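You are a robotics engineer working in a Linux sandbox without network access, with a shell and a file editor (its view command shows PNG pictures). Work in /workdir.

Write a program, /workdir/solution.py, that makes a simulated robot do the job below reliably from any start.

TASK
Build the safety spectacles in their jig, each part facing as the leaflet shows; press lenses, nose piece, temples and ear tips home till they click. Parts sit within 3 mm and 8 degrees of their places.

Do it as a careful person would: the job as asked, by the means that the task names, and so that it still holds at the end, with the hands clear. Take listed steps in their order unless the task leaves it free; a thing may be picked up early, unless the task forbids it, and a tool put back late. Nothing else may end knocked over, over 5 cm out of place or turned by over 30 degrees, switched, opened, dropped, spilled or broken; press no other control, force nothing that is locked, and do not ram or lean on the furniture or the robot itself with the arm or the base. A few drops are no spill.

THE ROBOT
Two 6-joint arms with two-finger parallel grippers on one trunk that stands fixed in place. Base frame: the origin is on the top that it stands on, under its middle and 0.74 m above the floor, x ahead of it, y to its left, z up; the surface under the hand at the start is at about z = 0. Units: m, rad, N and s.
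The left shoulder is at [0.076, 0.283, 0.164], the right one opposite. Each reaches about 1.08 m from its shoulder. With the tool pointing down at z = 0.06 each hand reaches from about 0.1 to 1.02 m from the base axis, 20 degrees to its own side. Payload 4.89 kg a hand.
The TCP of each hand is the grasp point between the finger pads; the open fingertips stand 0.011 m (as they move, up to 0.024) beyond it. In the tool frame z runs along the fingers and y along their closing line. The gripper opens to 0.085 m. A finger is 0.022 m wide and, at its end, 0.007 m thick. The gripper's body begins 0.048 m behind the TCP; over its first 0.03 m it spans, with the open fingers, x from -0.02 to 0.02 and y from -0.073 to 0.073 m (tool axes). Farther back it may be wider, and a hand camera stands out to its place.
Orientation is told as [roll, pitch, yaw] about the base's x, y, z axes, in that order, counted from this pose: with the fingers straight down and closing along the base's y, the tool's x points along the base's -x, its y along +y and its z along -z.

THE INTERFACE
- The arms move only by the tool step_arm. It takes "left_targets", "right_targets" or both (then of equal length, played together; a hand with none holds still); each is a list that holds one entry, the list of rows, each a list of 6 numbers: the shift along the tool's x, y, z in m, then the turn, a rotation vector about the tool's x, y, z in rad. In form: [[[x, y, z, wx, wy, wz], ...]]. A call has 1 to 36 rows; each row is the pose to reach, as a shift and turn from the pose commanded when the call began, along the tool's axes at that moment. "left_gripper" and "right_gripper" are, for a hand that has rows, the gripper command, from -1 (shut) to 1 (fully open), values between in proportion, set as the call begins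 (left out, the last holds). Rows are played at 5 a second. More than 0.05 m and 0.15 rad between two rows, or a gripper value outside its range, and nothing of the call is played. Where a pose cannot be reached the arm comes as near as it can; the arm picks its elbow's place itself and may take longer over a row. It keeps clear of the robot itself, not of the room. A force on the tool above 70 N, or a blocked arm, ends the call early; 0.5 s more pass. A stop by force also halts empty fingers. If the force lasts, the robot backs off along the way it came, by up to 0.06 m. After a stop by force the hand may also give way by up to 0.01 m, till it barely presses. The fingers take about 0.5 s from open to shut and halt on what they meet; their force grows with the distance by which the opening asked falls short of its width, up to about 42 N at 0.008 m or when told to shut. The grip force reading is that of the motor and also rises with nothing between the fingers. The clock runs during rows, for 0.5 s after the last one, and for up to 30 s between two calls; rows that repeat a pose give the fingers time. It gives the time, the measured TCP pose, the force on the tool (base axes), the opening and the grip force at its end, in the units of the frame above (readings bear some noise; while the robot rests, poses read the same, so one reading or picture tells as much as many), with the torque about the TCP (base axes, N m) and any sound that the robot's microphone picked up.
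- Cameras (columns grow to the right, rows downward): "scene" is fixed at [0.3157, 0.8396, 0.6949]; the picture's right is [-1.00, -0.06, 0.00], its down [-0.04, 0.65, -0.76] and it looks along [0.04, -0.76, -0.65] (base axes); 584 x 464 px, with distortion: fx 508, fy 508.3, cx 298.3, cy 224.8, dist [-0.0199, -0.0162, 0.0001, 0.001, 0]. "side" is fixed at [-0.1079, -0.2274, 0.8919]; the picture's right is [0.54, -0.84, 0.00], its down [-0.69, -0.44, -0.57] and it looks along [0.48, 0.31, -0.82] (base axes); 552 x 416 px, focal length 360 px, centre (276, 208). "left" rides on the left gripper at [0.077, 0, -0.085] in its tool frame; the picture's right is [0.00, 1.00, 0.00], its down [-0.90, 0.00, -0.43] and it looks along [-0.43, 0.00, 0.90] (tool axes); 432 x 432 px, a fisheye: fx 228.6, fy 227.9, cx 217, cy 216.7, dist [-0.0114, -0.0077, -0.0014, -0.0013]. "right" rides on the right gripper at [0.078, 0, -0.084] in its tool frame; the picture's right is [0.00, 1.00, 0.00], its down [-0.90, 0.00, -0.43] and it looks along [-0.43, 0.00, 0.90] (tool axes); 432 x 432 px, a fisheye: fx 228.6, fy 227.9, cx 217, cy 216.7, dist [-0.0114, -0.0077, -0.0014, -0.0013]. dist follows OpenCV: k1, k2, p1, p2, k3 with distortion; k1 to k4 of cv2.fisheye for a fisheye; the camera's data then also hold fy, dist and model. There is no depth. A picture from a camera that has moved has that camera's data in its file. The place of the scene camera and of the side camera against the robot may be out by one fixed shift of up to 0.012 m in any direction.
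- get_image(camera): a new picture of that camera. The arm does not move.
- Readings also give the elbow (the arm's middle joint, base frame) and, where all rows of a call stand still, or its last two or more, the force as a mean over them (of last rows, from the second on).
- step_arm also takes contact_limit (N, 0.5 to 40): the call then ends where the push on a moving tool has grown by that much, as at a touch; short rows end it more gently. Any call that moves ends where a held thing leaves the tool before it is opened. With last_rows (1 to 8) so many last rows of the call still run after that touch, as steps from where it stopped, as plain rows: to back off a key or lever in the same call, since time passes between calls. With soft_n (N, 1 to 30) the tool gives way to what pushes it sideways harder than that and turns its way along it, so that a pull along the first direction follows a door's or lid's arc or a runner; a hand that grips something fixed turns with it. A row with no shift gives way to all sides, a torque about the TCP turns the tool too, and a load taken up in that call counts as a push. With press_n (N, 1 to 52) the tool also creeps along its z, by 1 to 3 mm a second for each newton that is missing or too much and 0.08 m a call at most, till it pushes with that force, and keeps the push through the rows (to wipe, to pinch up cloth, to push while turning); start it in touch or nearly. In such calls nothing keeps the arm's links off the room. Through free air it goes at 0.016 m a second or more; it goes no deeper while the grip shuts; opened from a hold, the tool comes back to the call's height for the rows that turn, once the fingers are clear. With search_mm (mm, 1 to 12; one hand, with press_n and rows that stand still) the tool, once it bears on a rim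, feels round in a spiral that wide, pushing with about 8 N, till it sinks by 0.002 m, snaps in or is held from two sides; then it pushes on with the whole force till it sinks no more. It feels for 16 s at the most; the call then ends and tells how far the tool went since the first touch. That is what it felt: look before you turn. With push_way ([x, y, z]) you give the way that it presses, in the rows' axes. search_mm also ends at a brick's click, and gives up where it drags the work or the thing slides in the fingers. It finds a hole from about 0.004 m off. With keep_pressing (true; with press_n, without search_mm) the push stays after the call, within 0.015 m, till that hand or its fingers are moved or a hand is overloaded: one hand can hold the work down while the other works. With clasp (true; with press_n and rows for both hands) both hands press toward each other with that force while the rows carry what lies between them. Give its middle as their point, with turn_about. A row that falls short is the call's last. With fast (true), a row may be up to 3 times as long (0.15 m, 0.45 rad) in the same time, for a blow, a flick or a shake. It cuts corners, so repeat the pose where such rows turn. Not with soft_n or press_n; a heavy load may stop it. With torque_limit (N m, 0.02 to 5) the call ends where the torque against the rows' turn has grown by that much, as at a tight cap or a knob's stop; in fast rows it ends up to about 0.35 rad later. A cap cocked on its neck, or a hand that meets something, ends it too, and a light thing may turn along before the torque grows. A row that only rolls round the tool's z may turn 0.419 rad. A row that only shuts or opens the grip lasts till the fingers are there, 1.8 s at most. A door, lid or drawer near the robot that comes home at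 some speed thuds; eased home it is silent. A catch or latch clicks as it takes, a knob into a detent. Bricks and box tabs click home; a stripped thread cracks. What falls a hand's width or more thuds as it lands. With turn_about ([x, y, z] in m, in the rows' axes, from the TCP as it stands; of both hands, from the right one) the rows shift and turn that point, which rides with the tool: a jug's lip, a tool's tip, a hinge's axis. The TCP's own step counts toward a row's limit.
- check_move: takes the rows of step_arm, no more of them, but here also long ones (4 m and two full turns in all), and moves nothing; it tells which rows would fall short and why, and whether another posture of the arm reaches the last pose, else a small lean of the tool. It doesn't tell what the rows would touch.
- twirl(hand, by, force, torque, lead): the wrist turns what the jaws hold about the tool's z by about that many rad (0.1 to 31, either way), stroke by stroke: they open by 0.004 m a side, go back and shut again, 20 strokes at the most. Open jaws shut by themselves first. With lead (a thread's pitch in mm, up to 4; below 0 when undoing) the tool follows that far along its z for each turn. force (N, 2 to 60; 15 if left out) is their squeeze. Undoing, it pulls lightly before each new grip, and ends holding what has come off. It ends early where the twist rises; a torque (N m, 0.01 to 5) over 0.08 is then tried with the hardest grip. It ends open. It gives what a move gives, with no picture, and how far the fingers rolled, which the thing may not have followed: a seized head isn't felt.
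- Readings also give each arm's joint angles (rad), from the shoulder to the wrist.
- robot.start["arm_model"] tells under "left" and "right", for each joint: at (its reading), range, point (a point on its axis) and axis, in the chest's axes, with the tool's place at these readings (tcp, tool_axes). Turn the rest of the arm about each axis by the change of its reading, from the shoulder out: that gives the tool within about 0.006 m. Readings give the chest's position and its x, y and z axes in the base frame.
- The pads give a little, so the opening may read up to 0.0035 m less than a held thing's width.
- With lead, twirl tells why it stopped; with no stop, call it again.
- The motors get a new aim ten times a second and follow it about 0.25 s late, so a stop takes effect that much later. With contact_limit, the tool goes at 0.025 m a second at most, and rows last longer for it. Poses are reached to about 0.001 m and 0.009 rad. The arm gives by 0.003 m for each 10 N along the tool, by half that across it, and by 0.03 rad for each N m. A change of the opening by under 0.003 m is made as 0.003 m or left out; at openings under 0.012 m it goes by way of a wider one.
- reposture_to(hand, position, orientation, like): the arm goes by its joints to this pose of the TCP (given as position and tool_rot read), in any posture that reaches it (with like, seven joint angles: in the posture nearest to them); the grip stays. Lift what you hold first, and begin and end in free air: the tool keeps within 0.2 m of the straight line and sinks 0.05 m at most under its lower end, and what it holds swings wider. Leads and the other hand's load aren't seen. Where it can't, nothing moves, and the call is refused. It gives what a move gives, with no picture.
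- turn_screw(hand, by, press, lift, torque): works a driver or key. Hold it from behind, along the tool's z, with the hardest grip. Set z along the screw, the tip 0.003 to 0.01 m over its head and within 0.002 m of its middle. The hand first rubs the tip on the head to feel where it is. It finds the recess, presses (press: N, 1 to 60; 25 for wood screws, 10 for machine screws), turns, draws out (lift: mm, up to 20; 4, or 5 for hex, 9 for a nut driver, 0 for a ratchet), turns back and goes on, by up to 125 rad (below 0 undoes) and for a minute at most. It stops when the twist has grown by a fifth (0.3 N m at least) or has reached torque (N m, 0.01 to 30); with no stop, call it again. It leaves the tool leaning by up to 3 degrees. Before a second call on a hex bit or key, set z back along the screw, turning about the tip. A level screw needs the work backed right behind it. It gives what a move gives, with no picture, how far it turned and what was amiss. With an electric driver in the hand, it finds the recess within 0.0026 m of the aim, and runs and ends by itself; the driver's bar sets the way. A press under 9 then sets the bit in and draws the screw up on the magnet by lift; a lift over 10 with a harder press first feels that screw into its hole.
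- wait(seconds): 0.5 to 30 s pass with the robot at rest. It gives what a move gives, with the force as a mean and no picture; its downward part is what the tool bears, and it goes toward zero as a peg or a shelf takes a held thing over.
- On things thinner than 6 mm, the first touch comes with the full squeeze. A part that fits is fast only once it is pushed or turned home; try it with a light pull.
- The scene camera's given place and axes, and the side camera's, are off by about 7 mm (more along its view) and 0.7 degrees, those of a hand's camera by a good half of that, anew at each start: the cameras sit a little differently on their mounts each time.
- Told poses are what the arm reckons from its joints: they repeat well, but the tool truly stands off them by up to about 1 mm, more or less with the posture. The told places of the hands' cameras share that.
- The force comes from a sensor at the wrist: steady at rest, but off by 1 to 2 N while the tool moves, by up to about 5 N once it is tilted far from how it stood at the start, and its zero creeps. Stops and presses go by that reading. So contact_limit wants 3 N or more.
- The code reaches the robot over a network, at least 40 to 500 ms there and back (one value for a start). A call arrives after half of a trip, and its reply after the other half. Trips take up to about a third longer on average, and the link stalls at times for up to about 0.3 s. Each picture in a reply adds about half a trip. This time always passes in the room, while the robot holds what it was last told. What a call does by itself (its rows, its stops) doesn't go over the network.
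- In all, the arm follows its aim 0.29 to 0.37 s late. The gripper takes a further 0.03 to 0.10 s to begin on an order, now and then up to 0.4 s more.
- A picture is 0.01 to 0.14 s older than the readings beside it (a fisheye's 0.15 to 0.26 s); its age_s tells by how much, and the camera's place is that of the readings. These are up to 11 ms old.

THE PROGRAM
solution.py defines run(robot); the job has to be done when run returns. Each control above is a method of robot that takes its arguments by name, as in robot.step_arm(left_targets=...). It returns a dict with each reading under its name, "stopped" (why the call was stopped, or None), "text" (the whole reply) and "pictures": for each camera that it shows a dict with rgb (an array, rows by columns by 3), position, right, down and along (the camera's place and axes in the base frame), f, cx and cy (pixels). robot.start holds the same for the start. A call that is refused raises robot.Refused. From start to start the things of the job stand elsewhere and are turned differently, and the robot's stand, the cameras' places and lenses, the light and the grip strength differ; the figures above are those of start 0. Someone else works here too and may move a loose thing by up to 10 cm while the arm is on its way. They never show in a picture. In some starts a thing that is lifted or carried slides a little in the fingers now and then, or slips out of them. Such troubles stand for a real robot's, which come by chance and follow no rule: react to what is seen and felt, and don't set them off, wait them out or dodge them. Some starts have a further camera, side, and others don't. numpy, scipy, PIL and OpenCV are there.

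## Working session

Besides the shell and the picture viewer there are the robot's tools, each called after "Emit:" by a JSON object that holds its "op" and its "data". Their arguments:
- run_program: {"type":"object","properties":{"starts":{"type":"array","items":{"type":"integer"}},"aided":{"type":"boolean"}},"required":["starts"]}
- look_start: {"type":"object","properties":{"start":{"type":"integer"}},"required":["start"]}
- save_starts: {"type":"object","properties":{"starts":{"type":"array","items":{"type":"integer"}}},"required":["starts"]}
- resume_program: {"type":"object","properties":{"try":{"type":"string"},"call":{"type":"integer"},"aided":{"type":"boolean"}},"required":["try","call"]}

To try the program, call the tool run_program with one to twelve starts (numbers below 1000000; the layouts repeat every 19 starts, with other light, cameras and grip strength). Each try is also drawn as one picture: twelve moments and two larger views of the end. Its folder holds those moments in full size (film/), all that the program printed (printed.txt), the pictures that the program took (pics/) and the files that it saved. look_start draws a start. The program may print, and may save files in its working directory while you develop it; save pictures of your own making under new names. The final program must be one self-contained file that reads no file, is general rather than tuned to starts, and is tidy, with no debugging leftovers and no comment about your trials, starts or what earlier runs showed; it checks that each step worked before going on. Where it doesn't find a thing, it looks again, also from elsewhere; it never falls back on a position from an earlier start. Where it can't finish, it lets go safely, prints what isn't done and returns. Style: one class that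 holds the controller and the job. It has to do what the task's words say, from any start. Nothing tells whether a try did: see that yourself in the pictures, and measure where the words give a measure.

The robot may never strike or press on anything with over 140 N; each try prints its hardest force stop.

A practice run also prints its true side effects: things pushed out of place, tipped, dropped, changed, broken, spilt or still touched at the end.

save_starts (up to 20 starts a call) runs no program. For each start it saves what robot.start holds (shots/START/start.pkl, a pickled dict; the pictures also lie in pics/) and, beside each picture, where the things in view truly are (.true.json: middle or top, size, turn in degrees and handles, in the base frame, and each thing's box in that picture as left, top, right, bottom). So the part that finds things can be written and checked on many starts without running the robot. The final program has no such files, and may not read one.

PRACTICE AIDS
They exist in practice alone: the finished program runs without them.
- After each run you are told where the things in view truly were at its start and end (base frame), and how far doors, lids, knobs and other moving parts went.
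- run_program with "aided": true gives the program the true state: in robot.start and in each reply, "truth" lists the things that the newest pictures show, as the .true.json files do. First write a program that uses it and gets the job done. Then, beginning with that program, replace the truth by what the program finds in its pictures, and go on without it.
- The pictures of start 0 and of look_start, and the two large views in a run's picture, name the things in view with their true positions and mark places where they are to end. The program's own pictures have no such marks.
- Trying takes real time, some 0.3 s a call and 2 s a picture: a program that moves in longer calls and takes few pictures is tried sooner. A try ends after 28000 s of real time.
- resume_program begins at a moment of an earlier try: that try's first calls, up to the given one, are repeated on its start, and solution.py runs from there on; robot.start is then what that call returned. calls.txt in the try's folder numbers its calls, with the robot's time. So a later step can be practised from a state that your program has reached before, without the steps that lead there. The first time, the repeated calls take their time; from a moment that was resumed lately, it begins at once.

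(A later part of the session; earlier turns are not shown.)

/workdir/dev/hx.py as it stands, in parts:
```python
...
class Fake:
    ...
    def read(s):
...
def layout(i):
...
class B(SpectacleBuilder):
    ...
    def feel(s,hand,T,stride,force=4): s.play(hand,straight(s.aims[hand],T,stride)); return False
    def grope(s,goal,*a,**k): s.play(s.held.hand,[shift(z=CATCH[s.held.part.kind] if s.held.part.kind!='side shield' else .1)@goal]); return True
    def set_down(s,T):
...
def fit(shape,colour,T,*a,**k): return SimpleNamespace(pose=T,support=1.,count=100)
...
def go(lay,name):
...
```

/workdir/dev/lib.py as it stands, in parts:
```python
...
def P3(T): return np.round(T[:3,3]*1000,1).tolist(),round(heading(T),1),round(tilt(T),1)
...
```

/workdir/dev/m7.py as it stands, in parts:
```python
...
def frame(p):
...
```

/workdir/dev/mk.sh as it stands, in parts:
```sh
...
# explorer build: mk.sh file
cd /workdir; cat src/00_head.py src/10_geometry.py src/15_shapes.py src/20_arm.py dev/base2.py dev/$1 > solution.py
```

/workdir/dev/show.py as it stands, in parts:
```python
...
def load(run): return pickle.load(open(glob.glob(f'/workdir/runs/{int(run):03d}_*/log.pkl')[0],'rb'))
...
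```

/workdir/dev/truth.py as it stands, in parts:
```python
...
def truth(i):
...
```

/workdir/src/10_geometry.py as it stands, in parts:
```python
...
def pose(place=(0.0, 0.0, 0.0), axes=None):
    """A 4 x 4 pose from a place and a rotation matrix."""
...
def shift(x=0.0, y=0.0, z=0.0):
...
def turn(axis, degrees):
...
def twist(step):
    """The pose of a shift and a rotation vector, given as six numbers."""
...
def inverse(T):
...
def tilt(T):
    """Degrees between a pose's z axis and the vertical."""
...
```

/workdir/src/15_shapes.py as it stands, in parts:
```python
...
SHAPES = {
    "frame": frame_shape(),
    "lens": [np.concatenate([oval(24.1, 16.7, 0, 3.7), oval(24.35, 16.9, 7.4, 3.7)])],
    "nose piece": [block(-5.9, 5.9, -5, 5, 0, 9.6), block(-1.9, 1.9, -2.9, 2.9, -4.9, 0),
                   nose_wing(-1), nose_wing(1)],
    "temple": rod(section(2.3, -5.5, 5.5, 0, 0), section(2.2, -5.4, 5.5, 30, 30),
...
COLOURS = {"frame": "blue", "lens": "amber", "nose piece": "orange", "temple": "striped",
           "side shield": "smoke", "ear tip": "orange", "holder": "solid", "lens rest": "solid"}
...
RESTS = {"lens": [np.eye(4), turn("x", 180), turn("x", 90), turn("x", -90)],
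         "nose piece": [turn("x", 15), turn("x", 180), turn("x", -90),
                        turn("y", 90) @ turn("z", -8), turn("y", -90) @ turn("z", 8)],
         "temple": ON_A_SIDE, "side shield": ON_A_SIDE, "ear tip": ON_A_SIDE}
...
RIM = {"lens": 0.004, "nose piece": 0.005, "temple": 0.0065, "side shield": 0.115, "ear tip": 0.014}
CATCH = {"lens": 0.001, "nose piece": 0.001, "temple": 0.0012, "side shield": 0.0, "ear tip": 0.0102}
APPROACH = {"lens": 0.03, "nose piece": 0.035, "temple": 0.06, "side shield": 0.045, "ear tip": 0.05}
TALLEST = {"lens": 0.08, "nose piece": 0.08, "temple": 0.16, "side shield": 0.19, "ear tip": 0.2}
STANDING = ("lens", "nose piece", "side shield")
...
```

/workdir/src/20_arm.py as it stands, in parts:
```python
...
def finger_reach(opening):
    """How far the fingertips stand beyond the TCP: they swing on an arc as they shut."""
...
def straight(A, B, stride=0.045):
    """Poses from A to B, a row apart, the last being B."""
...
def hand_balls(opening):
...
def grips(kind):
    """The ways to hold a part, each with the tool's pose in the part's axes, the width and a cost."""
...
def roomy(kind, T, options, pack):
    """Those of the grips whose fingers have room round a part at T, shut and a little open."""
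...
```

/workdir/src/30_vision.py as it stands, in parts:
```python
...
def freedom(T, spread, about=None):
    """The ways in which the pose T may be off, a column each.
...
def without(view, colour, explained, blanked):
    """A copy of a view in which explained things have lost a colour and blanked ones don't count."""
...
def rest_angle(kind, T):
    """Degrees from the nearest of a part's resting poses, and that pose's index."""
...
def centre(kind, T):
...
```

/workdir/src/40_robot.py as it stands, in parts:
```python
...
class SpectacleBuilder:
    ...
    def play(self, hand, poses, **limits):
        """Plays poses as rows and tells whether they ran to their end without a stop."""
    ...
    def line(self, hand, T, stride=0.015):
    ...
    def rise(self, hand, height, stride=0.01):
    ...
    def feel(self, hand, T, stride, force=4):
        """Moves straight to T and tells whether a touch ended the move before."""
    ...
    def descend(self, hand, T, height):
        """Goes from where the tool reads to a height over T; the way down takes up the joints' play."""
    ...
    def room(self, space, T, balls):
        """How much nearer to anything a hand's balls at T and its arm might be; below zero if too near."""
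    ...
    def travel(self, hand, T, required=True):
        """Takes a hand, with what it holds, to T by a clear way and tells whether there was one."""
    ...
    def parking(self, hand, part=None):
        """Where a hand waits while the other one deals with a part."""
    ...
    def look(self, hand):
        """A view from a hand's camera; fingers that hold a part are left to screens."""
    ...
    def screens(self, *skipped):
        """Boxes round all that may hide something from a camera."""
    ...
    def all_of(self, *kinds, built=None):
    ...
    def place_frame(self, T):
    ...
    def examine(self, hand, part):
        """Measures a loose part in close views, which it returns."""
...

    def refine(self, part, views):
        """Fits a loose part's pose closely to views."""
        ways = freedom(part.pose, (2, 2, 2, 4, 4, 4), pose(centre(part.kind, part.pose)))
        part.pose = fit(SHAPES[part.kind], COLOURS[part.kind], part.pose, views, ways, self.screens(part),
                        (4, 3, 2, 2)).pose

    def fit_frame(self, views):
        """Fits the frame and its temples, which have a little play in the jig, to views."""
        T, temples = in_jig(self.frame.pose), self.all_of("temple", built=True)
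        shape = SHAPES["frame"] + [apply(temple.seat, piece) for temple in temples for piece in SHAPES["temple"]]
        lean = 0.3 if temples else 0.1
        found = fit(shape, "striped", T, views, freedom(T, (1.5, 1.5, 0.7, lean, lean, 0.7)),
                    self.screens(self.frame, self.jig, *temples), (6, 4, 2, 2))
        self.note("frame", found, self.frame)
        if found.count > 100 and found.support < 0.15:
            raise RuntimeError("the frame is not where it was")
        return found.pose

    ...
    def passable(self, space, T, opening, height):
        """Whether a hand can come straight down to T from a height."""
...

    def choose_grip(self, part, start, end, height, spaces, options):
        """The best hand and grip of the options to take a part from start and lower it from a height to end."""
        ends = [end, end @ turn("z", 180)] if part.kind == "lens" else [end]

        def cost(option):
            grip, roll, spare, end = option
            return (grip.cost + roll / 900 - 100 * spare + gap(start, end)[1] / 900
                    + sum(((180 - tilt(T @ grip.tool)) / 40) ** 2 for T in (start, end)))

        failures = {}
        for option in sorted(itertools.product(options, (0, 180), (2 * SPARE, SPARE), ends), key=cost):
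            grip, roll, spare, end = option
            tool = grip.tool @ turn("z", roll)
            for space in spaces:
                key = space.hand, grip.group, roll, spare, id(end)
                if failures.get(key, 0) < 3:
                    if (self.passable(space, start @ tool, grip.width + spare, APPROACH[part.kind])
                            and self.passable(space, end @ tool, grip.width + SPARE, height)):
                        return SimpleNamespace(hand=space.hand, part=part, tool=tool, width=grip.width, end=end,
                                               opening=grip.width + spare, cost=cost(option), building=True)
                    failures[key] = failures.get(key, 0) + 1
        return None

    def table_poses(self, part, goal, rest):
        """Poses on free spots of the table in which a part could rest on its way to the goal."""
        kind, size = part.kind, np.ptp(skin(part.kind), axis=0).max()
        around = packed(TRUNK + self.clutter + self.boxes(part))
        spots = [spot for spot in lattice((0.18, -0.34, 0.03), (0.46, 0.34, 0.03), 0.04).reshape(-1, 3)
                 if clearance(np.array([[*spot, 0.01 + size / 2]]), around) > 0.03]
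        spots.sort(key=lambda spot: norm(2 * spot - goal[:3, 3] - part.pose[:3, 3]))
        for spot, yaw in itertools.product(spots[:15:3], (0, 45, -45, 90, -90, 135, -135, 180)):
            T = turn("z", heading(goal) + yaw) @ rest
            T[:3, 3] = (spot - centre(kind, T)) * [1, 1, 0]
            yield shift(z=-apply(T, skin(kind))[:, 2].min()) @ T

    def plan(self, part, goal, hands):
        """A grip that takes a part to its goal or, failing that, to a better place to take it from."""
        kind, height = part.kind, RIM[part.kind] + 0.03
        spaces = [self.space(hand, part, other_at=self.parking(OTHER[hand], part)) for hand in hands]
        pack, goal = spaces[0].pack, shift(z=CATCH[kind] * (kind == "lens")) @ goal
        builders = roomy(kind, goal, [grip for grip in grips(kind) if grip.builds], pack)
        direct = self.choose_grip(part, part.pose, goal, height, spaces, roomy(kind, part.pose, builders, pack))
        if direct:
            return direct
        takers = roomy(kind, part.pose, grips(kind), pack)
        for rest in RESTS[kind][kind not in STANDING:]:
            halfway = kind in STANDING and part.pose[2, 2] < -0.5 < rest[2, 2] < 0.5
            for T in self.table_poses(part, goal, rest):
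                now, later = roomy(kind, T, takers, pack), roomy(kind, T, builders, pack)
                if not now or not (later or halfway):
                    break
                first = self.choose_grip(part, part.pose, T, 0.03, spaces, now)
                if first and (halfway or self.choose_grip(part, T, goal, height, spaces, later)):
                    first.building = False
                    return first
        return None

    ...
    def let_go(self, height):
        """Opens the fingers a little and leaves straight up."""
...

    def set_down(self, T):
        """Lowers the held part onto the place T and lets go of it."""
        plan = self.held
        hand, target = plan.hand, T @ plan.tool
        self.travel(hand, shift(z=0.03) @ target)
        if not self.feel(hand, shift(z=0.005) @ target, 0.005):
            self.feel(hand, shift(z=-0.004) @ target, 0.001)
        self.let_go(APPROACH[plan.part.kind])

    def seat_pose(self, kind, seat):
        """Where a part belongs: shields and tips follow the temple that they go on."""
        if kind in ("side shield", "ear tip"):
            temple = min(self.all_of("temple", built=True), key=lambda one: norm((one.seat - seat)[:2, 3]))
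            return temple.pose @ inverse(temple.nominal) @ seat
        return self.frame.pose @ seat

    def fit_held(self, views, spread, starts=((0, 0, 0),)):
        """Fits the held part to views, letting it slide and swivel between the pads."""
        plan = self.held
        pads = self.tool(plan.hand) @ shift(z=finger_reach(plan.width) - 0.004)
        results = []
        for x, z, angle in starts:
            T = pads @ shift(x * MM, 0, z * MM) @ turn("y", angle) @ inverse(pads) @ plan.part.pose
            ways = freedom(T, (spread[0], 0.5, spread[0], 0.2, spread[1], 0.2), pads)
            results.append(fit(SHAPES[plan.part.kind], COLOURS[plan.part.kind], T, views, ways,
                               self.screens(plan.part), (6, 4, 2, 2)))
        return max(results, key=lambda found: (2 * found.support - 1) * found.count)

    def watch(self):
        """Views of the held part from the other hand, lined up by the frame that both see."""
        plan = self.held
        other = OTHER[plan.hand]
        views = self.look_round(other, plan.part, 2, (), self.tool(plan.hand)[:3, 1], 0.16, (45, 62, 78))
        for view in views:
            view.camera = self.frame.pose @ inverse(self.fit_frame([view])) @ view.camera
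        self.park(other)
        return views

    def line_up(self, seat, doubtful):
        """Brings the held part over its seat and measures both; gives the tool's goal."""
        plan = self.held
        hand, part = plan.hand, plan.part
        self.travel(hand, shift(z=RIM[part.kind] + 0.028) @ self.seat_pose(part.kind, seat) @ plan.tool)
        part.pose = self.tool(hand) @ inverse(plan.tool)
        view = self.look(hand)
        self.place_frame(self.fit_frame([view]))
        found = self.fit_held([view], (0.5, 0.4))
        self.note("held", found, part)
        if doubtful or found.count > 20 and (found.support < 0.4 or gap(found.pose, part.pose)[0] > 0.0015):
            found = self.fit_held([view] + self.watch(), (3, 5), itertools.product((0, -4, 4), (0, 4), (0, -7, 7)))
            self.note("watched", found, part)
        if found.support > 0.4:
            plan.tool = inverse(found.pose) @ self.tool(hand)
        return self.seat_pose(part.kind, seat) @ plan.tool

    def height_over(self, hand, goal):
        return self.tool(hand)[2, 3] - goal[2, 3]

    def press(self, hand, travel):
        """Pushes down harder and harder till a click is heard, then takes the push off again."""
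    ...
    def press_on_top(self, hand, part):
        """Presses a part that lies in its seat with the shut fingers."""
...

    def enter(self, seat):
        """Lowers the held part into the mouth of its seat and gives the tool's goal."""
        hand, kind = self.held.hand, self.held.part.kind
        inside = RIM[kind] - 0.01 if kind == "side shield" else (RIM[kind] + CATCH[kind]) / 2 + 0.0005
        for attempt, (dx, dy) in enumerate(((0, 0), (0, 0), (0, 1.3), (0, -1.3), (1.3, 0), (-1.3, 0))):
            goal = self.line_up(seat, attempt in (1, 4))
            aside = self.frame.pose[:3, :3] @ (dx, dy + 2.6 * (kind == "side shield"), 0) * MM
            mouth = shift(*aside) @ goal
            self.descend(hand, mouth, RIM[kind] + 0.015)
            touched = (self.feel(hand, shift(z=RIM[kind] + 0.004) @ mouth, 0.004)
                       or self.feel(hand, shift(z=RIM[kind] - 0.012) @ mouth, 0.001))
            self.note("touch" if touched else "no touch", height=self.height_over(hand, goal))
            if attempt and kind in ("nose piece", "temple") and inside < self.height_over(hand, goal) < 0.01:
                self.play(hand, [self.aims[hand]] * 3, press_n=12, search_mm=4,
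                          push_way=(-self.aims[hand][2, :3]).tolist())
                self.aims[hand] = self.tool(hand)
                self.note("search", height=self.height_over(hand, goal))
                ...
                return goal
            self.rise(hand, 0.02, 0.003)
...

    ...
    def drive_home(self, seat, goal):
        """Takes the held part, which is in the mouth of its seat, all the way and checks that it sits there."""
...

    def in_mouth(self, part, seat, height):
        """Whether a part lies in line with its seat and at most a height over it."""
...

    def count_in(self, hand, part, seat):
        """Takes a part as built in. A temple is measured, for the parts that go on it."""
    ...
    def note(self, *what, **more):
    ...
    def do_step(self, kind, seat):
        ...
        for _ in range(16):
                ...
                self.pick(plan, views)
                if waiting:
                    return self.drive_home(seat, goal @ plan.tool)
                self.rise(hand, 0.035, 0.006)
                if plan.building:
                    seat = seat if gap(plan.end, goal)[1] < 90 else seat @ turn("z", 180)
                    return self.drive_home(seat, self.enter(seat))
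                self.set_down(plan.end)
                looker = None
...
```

View /workdir/start0/pics/000_scene.png

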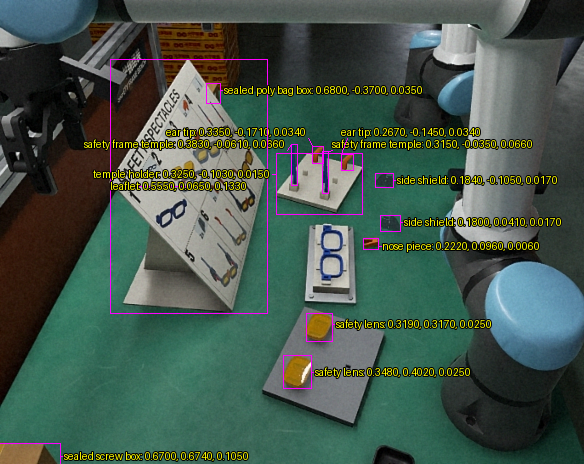

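```bash
cd /workdir; cp src/40_robot.py dev/40_v3a.py; python - <<'EOF'
import re
p='src/40_robot.py'; s=open(p).read()
def cut(a,b,new):
    global s
    i=s.index(a); j=s.index(b,i); s=s[:i]+new+s[j:]
def rep(a,b):
    global s
    assert s.count(a)==1,(s.count(a),a); s=s.replace(a,b)

# ---- watcher out, pecks in
cut("    def watch(self):","    def height_over(",'''    def line_up(self, seat):
        """Brings the held part over its seat and measures both; gives the tool's goal."""
        plan = self.held
        hand, part = plan.hand, plan.part
        self.travel(hand, shift(z=RIM[part.kind] + 0.028) @ self.seat_pose(part.kind, seat) @ plan.tool)
        part.pose = self.tool(hand) @ inverse(plan.tool)
        view = self.look(hand)
        self.place_frame(self.fit_frame([view]))
        steady = self.fit_held(view, (0.15, 0.15) if part.kind == "lens" else (0.5, 0.4))
        slid = self.fit_held(view, (3, 5), itertools.product((0, -4, 4), (0, 4), (0, -7, 7)))
        self.note("held", steady, part)
        self.note("slid", slid, part)
        found = slid if slid.support > steady.support + 0.15 else steady
        if found.support > 0.4:
            plan.tool = inverse(found.pose) @ self.tool(hand)
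        return self.seat_pose(part.kind, seat) @ plan.tool

''')
cut("    def fit_held(","    def line_up(",'''    def fit_held(self, view, spread, starts=((0, 0, 0),)):
        """Fits the held part to a view, letting it slide and swivel between the pads."""
        plan = self.held
        kind, pads = plan.part.kind, self.tool(plan.hand) @ shift(z=finger_reach(plan.width) - 0.004)
        akin = [thing for thing in self.all_of(kind) if thing is not plan.part]
        views, results = [without(view, COLOURS[kind], (), akin)], []
        for x, z, angle in starts:
            T = pads @ shift(x * MM, 0, z * MM) @ turn("y", angle) @ inverse(pads) @ plan.part.pose
            ways = freedom(T, (spread[0], 0.5, spread[0], 0.2, spread[1], 0.2), pads)
            results.append(fit(SHAPES[kind], COLOURS[kind], T, views, ways, self.screens(plan.part), (6, 4, 2, 2)))
        return max(results, key=lambda found: (2 * found.support - 1) * found.count)

''')
cut("    def enter(self, seat):","    def in_mouth(",'''    def peck(self, goal, rim):
        """Lowers the held part on one spot after another round goal; yields the height at which it stops."""
        hand = self.held.hand
        along = goal[:3, 1] * [1, 1, 0] / norm(goal[:2, 1])
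        self.descend(hand, goal, rim + 0.015)
        self.feel(hand, shift(z=rim + 0.004) @ goal, 0.004)
        for number, (u, v) in enumerate(PECKS):
            spot = shift(*(u * np.cross(along, (0, 0, 1)) + v * along) * MM) @ goal
            if number:
                above = shift(z=max(self.height_over(hand, goal), rim) + 0.004) @ spot
                self.play(hand, straight(self.aims[hand], shift(z=(above - self.aims[hand])[2, 3]) @ self.aims[hand],
                                         0.003) + [above] * 2)
            self.feel(hand, shift(z=rim - 0.012) @ spot, 0.001)
            self.note("peck", u=u * MM, v=v * MM, height=self.height_over(hand, goal))
            yield self.height_over(hand, goal)

    def insert(self, seat):
        """Finds the mouth of its seat with the held part, by sight and by touch, and takes it home."""
        hand, kind = self.held.hand, self.held.part.kind
        goal, highest, pushes = self.line_up(seat), 0.0, 0
        mouth = shift(*self.frame.pose[:3, 1] * 0.0026 * (kind == "side shield")) @ goal
        for height in self.peck(mouth, RIM[kind]):
            if self.snapped or height < max(INSIDE[kind], highest - 0.003) and pushes < 3:
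                pushes += 1
                if self.push_in(goal):
                    return self.finish(seat)
            highest = max(highest, height)
        self.rise(hand, 0.02, 0.003)
        raise RuntimeError(f"the {kind} does not go in")

    def push_in(self, goal):
        """Takes the held part on from the mouth of its seat, and tells whether the fingers may let go."""
        plan = self.held
        hand, kind = plan.hand, plan.part.kind
        if kind == "side shield":
            if not any(self.feel(hand, shift(z=height) @ goal, 0.005, 10) for height in (0.075, plan.short + 0.005)
                       if self.height_over(hand, goal) > height):
                self.feel(hand, shift(z=plan.short - 0.002) @ goal, 0.001, 6)
            self.note("slide", height=self.height_over(hand, goal))
            return self.height_over(hand, goal) < RIM[kind] - 0.015
        if kind != "lens":
            self.press(hand, CATCH[kind])
        return self.snapped or kind in STANDING or kind == "ear tip" and self.height_over(hand, goal) < 0.007

    def finish(self, seat):
        """Lets go of the part in its seat, presses it if it has not clicked yet, and checks that it sits there."""
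        hand, part = self.held.hand, self.held.part
        self.let_go({"lens": 0.015, "temple": 0.065}.get(part.kind, 0.045))
        part.pose = self.seat_pose(part.kind, seat)
        if part.kind in ("lens", "nose piece") and not self.snapped:
            self.press_on_top(hand, part)
        if part.kind == "side shield":
            self.examine(hand, part)
            self.note("shield", SimpleNamespace(pose=part.pose, support=part.score, count=0),
                      SimpleNamespace(kind=part.kind, pose=self.seat_pose(part.kind, seat)))
            if not self.in_mouth(part, seat, 0.003):
                raise RuntimeError("the side shield is not down on its temple")
        elif not self.snapped:
            raise RuntimeError(f"the {part.kind} did not click")
        self.count_in(hand, part, seat)

''')
cut("    def set_down(self, T):","    def seat_pose(",'''    def set_down(self, T):
        """Lowers the held part onto the place T and lets go of it; an upright rod goes back into its holder."""
        plan = self.held
        hand, kind, target = plan.hand, plan.part.kind, T @ plan.tool
        upright = kind not in STANDING and tilt(T) < 20
        self.travel(hand, shift(z=0.045 if upright else 0.03) @ target)
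        if not (upright and any(height < 0.02 for height in self.peck(target, 0.024) if kind == "temple")):
            self.feel(hand, shift(z=0.005) @ target, 0.005)
        self.feel(hand, shift(z=-0.004) @ target, 0.001)
        self.let_go(APPROACH[kind])

''')
rep('''                if waiting:
                    return self.drive_home(seat, goal @ plan.tool)
''','''                if waiting and self.push_in(goal @ plan.tool):
                    return self.finish(seat)
''')
rep('''                    seat = seat if gap(plan.end, goal)[1] < 90 else seat @ turn("z", 180)
                    return self.drive_home(seat, self.enter(seat))
''','''                    return self.insert(seat if gap(plan.end, goal)[1] < 90 else seat @ turn("z", 180))
''')
cut("    def choose_grip(","    def table_poses(",'''    def choose_grip(self, part, ends, height, spaces, options, start=None):
        """The best hand and grip of the options to take a part from start and lower it from a height to an end."""
        start = part.pose if start is None else start

        def cost(option):
            grip, roll, spare, end = option
            return (grip.cost + roll / 900 - 100 * spare + gap(start, end)[1] / 900 + 15 * (end - ends[0])[2, 3]
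                    + sum(((180 - tilt(T @ grip.tool)) / 40) ** 2 for T in (start, end)))

        failures = {}
        for option in sorted(itertools.product(options, (0, 180), (2 * SPARE, SPARE), ends), key=cost):
            grip, roll, spare, end = option
            tool, short = grip.tool @ turn("z", roll), (end - ends[0])[2, 3]
            for space in spaces:
                key = space.hand, grip.group, roll, spare, id(end)
                if failures.get(key, 0) < 3:
                    if (self.passable(space, start @ tool, grip.width + spare, APPROACH[part.kind])
                            and self.passable(space, end @ tool, grip.width + SPARE, height - short)):
                        return SimpleNamespace(hand=space.hand, part=part, tool=tool, width=grip.width, end=end,
                                               short=short, opening=grip.width + spare, cost=cost(option),
                                               building=True)
                    failures[key] = failures.get(key, 0) + 1
        return None

''')
rep('''        direct = self.choose_grip(part, part.pose, goal, height, spaces, roomy(kind, part.pose, builders, pack))
''','''        ends = [goal] + {"lens": [goal @ turn("z", 180)], "side shield": [shift(z=0.04) @ goal]}.get(kind, [])
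        direct = self.choose_grip(part, ends, height, spaces, roomy(kind, part.pose, builders, pack))
''')
rep("self.choose_grip(part, part.pose, T, 0.03, spaces, now)","self.choose_grip(part, [T], 0.03, spaces, now)")
rep("self.choose_grip(part, T, goal, height, spaces, later)","self.choose_grip(part, ends, height, spaces, later, T)")

# ---- refine
cut("    def refine(","    def fit_frame(",'''    def refine(self, part, views):
        """Fits a loose part's pose closely to views; one that is all but level is taken to rest on its support."""
        kind, T = part.kind, part.pose
        middle, (angle, rest) = pose(centre(kind, T)), rest_angle(kind, T)
        if angle < 5:
            T = middle @ twist([0, 0, 0, *np.cross(T[:3, :3] @ RESTS[kind][rest][2, :3], (0, 0, 1))]) @ inverse(middle) @ T
        lean = 0.3 if angle < 5 else 4
        part.pose = fit(SHAPES[kind], COLOURS[kind], T, views, freedom(T, (2, 2, 2, lean, lean, 4), middle),
                        self.screens(part), (4, 3, 2, 2)).pose

''')
open(p,'w').write(s)

p='src/15_shapes.py'; s=open(p).read()
rep('''APPROACH =''','''INSIDE = {"lens": 0.0033, "nose piece": 0.0044, "temple": 0.0037, "side shield": 0.106, "ear tip": 0.0126}
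# Where to try for the mouth of a seat, in mm across and along the pads' closing line.
PECKS = ((0, 0), (1.4, 0), (-1.4, 0), (0, 1.2), (0, -1.2), (0, 0), (2.8, 0), (-2.8, 0),
         (1.4, 1.2), (-1.4, -1.2), (1.4, -1.2), (-1.4, 1.2), (4.2, 0), (-4.2, 0))
APPROACH =''')
open(p,'w').write(s)
EOF
cd dev; python - <<'EOF'
s=open('hx.py').read()
i=s.index("    def grope("); j=s.index("    def set_down")
s=s[:i]+"""    def peck(s,goal,rim):
        h=CATCH[s.held.part.kind] if s.held.part.kind!='side shield' else .1
        s.play(s.held.hand,straight(s.aims[s.held.hand],shift(z=h)@goal)); yield h
"""+s[j:]
open('hx.py','w').write(s)
EOF
(timeout 550 python hx.py 0 1 2 3 > /tmp/hx_a.txt 2>&1 &) ; timeout 550 python hx.py 4 5 6 7 > /tmp/hx_b.txt 2>&1; sleep 15; cat /tmp/hx_a.txt /tmp/hx_b.txt
```

```text
0 OK  9 rows 1993 calls 318 pics 74 cpu 67 lens:l0/0 lens:l0/0 nose:l15/0 temp:l0/0 temp:l0/0 side:l0/0^ side:l0/0^ ear :l0/0 ear :r0/0
1 OK  9 rows 2037 calls 321 pics 71 cpu 51 lens:l0/0 lens:l0/0 nose:r15/0 temp:r0/0 temp:r0/0 side:l15/15 side:l0/0^ ear :r0/0 ear :r0/0
2 OK  9 rows 1966 calls 313 pics 71 cpu 41 lens:l0/0 lens:l0/0 nose:l15/0 temp:r0/0 temp:r0/0 side:l0/0^ side:l0/0^ ear :r0/0 ear :r0/0
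4 BAD 5 rows 1629 calls 245 pics 59 cpu 31 lens:r0/0 lens:r0/0 nose:l15/0 temp:l0/0 temp:r0/0 ####no grip takes the side shield to its seat ####no grip takes the side shield to its seat
5 BAD 5 rows 1535 calls 238 pics 59 cpu 27 lens:l0/0 lens:r0/0 nose:l15/0 temp:r0/0 temp:r0/0 ####no grip takes the side shield to its seat ####no grip takes the side shield to its seat
6 BAD 6 rows 1810 calls 291 pics 71 cpu 45 lens:r0/0 lens:l0/0 nose:l15/0 temp:r0/0 temp:r0/0 side:l0/0(VIA) side:l0/0^ ####no grip takes the side shield to its seat ####no grip takes the side shield to its seat
7 OK  9 rows 2339 calls 352 pics 77 cpu 85 lens:l0/0 lens:l0/0 nose:r15/0 temp:l0/0 temp:r0/0 side:r15/15 side:l0/0^ ear :r0/0 ear :r0/0
```

```bash
cd /workdir/dev; cat /tmp/hx_a.txt; cat > d1.py <<'EOF'
from hx import *
def setup(i,nb=5):
    r=Fake(); b=B(r); r.b=b; b.out=[]; b.bad=0; b.pics=0; b.t0=time.time()
    lay=layout(i) if isinstance(i,int) else i
    for k,T in lay: b.add(k,T)
    b.frame,b.jig=b.things[:2]; b.clutter=[]
    for kind,seat in STEPS[:nb]:
        p=b.all_of(kind,built=False)[0]; p.pose=b.seat_pose(kind,seat); p.nominal=seat; p.seat=inverse(b.frame.pose)@p.pose
    b.aims=dict(PARKED); return b
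if __name__=='__main__':
  for i in (4,5,6,10):
    b=setup(i); kind='side shield'
    for part in b.all_of(kind):
        print(i,P3(part.pose),np.round(centre(kind,part.pose),3), 'frame',P3(b.frame.pose))
        spaces=[b.space(h,part,other_at=b.parking(OTHER[h],part)) for h in HANDS]; pack=spaces[0].pack
        takers=roomy(kind,part.pose,grips(kind),pack); print(' takers',len(takers),sorted({g.group for g in takers}))
        goal=b.seat_pose(kind,STEPS[5][1]); Ts=list(b.table_poses(part,goal,RESTS[kind][0])); print(' poses',len(Ts))
        now=roomy(kind,Ts[0],takers,pack); print(' now',len(now),sorted({g.group for g in now}))
        for g in now[:0]: print(g.group,g.cost)
        for sp in spaces:
            print('  ',sp.hand,[ (g.group,roll,round(b.room(sp,part.pose@g.tool@turn('z',roll),hand_balls(g.width+SPARE))*1000,1)) for g in now[::max(1,len(now)//4)] for roll in (0,180)])
EOF
python d1.py
```

```text
0 OK  9 rows 1993 calls 318 pics 74 cpu 67 lens:l0/0 lens:l0/0 nose:l15/0 temp:l0/0 temp:l0/0 side:l0/0^ side:l0/0^ ear :l0/0 ear :r0/0
1 OK  9 rows 2037 calls 321 pics 71 cpu 51 lens:l0/0 lens:l0/0 nose:r15/0 temp:r0/0 temp:r0/0 side:l15/15 side:l0/0^ ear :r0/0 ear :r0/0
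2 OK  9 rows 1966 calls 313 pics 71 cpu 41 lens:l0/0 lens:l0/0 nose:l15/0 temp:r0/0 temp:r0/0 side:l0/0^ side:l0/0^ ear :r0/0 ear :r0/0
3 OK  9 rows 1948 calls 312 pics 71 cpu 49 lens:l0/0 lens:l0/0 nose:l15/0 temp:r0/0 temp:r0/0 side:l0/0^ side:l15/15 ear :r0/0 ear :r0/0
4 ([179.5, 207.9, 4.6], np.float64(139.0), np.float64(90.0)) [0.174 0.228 0.005] frame ([200.0, 100.0, 26.0], np.float64(-90.0), np.float64(0.0))
 takers 0 []
 poses 40
 now 0 []
   left []
   right []
4 ([265.8, -126.5, -0.3], np.float64(1.0), np.float64(0.0)) [ 0.266 -0.138  0.017] frame ([200.0, 100.0, 26.0], np.float64(-90.0), np.float64(0.0))
 takers 37 [(0, -60), (0, -45), (0, -30), (0, -15), (0, 0), (0, 15), (0, 30), (0, 45)]
 poses 40
 now 37 [(0, -60), (0, -45), (0, -30), (0, -15), (0, 0), (0, 15), (0, 30), (0, 45)]
   left [((0, -60), 0, np.float64(-39.8)), ((0, -60), 180, np.float64(-39.8)), ((0, -45), 0, np.float64(-20.6)), ((0, -45), 180, np.float64(-20.6)), ((0, -30), 0, np.float64(1.4)), ((0, -30), 180, np.float64(1.4)), ((0, 0), 0, np.float64(0.7)), ((0, 0), 180, np.float64(0.7)), ((0, 45), 0, np.float64(0.8)), ((0, 45), 180, np.float64(0.8))]
   right [((0, -60), 0, np.float64(1.3)), ((0, -60), 180, np.float64(-16.4)), ((0, -45), 0, np.float64(0.6)), ((0, -45), 180, np.float64(0.6)), ((0, -30), 0, np.float64(1.4)), ((0, -30), 180, np.float64(1.4)), ((0, 0), 0, np.float64(0.7)), ((0, 0), 180, np.float64(0.7)), ((0, 45), 0, -50.0), ((0, 45), 180, -50.0)]
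5 ([106.9, 56.2, -0.3], np.float64(-160.0), np.float64(0.0)) [0.103 0.067 0.017] frame ([200.0, 50.0, 26.0], np.float64(-90.0), np.float64(0.0))
 takers 252 [(0, -60), (0, 15), (0, 30), (0, 45), (0, 60), (1, 0), (1, 15), (1, 30), (1, 45), (1, 60), (2, -30), (2, -15), (2, 0), (2, 15), (2, 30), (2, 45)]
 poses 40
 now 241 [(0, -60), (0, 15), (0, 30), (0, 45), (0, 60), (1, 0), (1, 15), (1, 30), (1, 45), (1, 60), (2, -30), (2, -15), (2, 0), (2, 15), (2, 30), (2, 45)]
   left [((0, -60), 0, np.float64(-12.6)), ((0, -60), 180, -50.0), ((0, 45), 0, -50.0), ((0, 45), 180, -50.0), ((1, 15), 0, np.float64(2.7)), ((1, 15), 180, np.float64(2.7)), ((2, 0), 0, np.float64(5.7)), ((2, 0), 180, np.float64(-19.7)), ((2, 45), 0, np.float64(-38.0)), ((2, 45), 180, np.float64(-38.0))]
   right [((0, -60), 0, np.float64(-0.8)), ((0, -60), 180, np.float64(-19.0)), ((0, 45), 0, np.float64(-64.8)), ((0, 45), 180, np.float64(-64.8)), ((1, 15), 0, np.float64(-7.9)), ((1, 15), 180, np.float64(-1.2)), ((2, 0), 0, np.float64(5.7)), ((2, 0), 180, np.float64(-19.7)), ((2, 45), 0, np.float64(-38.1)), ((2, 45), 180, np.float64(-38.1))]
5 ([280.0, 87.8, 4.6], np.float64(146.0), np.float64(90.0)) [0.272 0.107 0.005] frame ([200.0, 50.0, 26.0], np.float64(-90.0), np.float64(0.0))
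 takers 31 [(2, 60), (2, 75), (2, 90), (2, 105), (2, 120), (2, 135), (2, 150)]
 poses 40
 now 0 []
   left []
   right []
6 ([343.4, 28.8, 7.6], np.float64(167.0), np.float64(0.0)) [0.346 0.04  0.025] frame ([300.0, 50.0, 26.0], np.float64(-90.0), np.float64(0.0))
 takers 35 [(2, 0), (2, 15), (2, 30), (2, 45), (2, 60)]
 poses 40
 now 20 [(2, 0), (2, 15), (2, 30), (2, 60)]
   left [((2, 0), 0, np.float64(2.1)), ((2, 0), 180, np.float64(2.1)), ((2, 0), 0, np.float64(4.5)), ((2, 0), 180, np.float64(4.5)), ((2, 15), 0, np.float64(4.2)), ((2, 15), 180, np.float64(4.2)), ((2, 60), 0, np.float64(-47.4)), ((2, 60), 180, np.float64(-47.4))]
   right [((2, 0), 0, np.float64(2.1)), ((2, 0), 180, np.float64(2.1)), ((2, 0), 0, np.float64(4.5)), ((2, 0), 180, np.float64(4.5)), ((2, 15), 0, np.float64(4.2)), ((2, 15), 180, np.float64(4.2)), ((2, 60), 0, np.float64(-47.5)), ((2, 60), 180, np.float64(-47.5))]
6 ([462.5, -217.8, 4.6], np.float64(125.0), np.float64(90.0)) [ 0.462 -0.197  0.005] frame ([300.0, 50.0, 26.0], np.float64(-90.0), np.float64(0.0))
 takers 0 []
 poses 40
 now 0 []
   left []
   right []
10 ([320.4, -56.3, 4.6], np.float64(-93.0), np.float64(90.0)) [ 0.308 -0.073  0.005] frame ([300.0, 50.0, 26.0], np.float64(-90.0), np.float64(0.0))
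 takers 22 [(2, 45), (2, 60), (2, 75), (2, 90), (2, 105), (2, 120)]
 poses 40
 now 0 []
   left []
   right []
10 ([321.8, -308.8, -0.3], np.float64(104.0), np.float64(0.0)) [ 0.333 -0.306  0.017] frame ([300.0, 50.0, 26.0], np.float64(-90.0), np.float64(0.0))
 takers 387 [(0, -60), (0, -45), (0, -30), (0, -15), (0, 0), (0, 15), (0, 30), (0, 45), (0, 60), (1, -30), (1, -15), (1, 0), (1, 15), (1, 30), (1, 45), (2, -60), (2, -45), (2, -30), (2, -15), (2, 0), (2, 15), (2, 30), (2, 45), (2, 60)]
 poses 40
 now 387 [(0, -60), (0, -45), (0, -30), (0, -15), (0, 0), (0, 15), (0, 30), (0, 45), (0, 60), (1, -30), (1, -15), (1, 0), (1, 15), (1, 30), (1, 45), (2, -60), (2, -45), (2, -30), (2, -15), (2, 0), (2, 15), (2, 30), (2, 45), (2, 60)]
   left [((0, -60), 0, np.float64(-93.5)), ((0, -60), 180, np.float64(-93.5)), ((0, 0), 0, np.float64(10.7)), ((0, 0), 180, np.float64(10.7)), ((1, -30), 0, np.float64(9.9)), ((1, -30), 180, np.float64(9.9)), ((2, -30), 0, np.float64(6.3)), ((2, -30), 180, np.float64(6.3)), ((2, 60), 0, -50.0), ((2, 60), 180, -50.0)]
   right [((0, -60), 0, -50.0), ((0, -60), 180, -50.0), ((0, 0), 0, np.float64(10.7)), ((0, 0), 180, np.float64(10.7)), ((1, -30), 0, -50.0), ((1, -30), 180, -50.0), ((2, -30), 0, np.float64(6.3)), ((2, -30), 180, np.float64(6.3)), ((2, 60), 0, np.float64(-15.8)), ((2, 60), 180, np.float64(8.0))]
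```

```bash
cd /workdir/dev; cat truth.py; ls ../shots/4 ../shots/4/pics; python - <<'EOF'
from truth import truth
for i in (4,5,6,10,8,12,7):
    print(i,[(t['name'][:12],t['centre'],t['yaw'],t['tilt']) for t in truth(i) if 'shield' in t['name'] or 'nose' in t['name']])
EOF
python - <<'EOF'
import cv2,json,numpy as np,glob
from mont import mont
ims=[]
for i in (4,5,6,10):
    for cam in ('scene','side','left','right'):
        f='/workdir/shots/%d/pics/000_%s.png'%(i,cam); im=cv2.imread(f)
        if im is None: continue
        T=json.load(open(f.replace('.png','.true.json')))
        T=T if isinstance(T,list) else T.get('things',T)
        for t in T:
            if 'shield' in t['name'] and t.get('tilt',0)>45:
                l,tp,r,b=t['box']; cx,cy=(l+r)//2,(tp+b)//2; p=cv2.copyMakeBorder(im,50,50,50,50,0)[int(cy):int(cy)+100,int(cx):int(cx)+100]
                p=cv2.resize(p,None,fx=3,fy=3,interpolation=cv2.INTER_CUBIC); cv2.putText(p,'%d %s'%(i,cam),(5,20),0,.6,(0,255,255),2); ims.append(p)
while len(ims)%4: ims.append(np.zeros_like(ims[0]))
cv2.imwrite('/workdir/v/a.png',np.vstack([np.hstack(ims[k:k+4]) for k in range(0,len(ims),4)]))
EOF
```

```text
import json,glob
def truth(i):
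    T={}
    for f in glob.glob(f'/workdir/shots/{i}/pics/*.true.json'):
        for t in json.load(open(f))['things']:
            T[(t['name'],tuple(t.get('centre',t.get('top',()))))]=t
    return [T[k] for k in sorted(T)]
if __name__=='__main__':
  seen=set()
  ab={'ear tip':'tip','leaflet':'leaf','nose piece':'nose','safety frame temple':'tem','safety lens':'lens','side shield':'sh','temple holder':'hold','lens rest':'rest','safety frame front':'front'}
  for i in range(20):
    s=[]
    for t in truth(i):
        if t['name'] not in ab or 'size' not in t:
            if t['name'] not in seen: print('   NEW',t); seen.add(t['name'])
            continue
        if ab[t['name']] in('tip','tem','lens'): continue
        s.append(f"{ab[t['name']]}({t['centre'][0]*1000:.0f},{t['centre'][1]*1000:.0f},{t['centre'][2]*1000:.0f}|{t['yaw']:.0f})")
    print(i,' '.join(s))
../shots/4:
pics
start.pkl

../shots/4/pics:
000_left.json
000_left.png
000_left.true.json
000_right.json
000_right.png
000_right.true.json
000_scene.json
000_scene.png
000_scene.true.json
000_side.json
000_side.png
000_side.true.json
4 [('nose piece', [0.42, 0.379, 0.006], 163.0, 15), ('side shield', [0.174, 0.228, 0.005], 139.0, 90), ('side shield', [0.266, -0.138, 0.017], 1.0, 0)]
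5 [('nose piece', [0.316, 0.162, 0.006], -111.0, 15), ('side shield', [0.103, 0.067, 0.017], -160.0, 0), ('side shield', [0.272, 0.107, 0.005], 146.0, 90)]
6 [('nose piece', [0.45, 0.1, 0.006], -51.0, 15), ('side shield', [0.346, 0.04, 0.025], 167.0, 0), ('side shield', [0.462, -0.197, 0.004], 125.0, 90)]
10 [('nose piece', [0.215, -0.006, 0.006], -7.0, 15), ('side shield', [0.308, -0.073, 0.009], -93.0, 74), ('side shield', [0.333, -0.306, 0.017], 104.0, 0)]
8 [('nose piece', [0.14, -0.02, 0.006], 20.0, 15), ('side shield', [0.193, 0.095, 0.022], 51.0, 16), ('side shield', [0.314, -0.061, 0.017], 134.0, 0)]
12 [('nose piece', [0.085, 0.027, 0.006], -96.0, 15), ('side shield', [0.26, -0.092, 0.025], -89.0, 0), ('side shield', [0.348, -0.179, 0.017], 129.0, 0)]
7 [('nose piece', [0.175, 0.252, 0.011], 147.0, 19), ('side shield', [0.401, 0.03, 0.017], 31.0, 0), ('side shield', [0.414, -0.177, 0.017], 6.0, 0)]Traceback (most recent call last):
  File "<stdin>", line 13, in <module>
cv2.error: OpenCV(4.12.0) /io/opencv/modules/imgproc/src/resize.cpp:4208: error: (-215:Assertion failed) !ssize.empty() in function 'resize'
```

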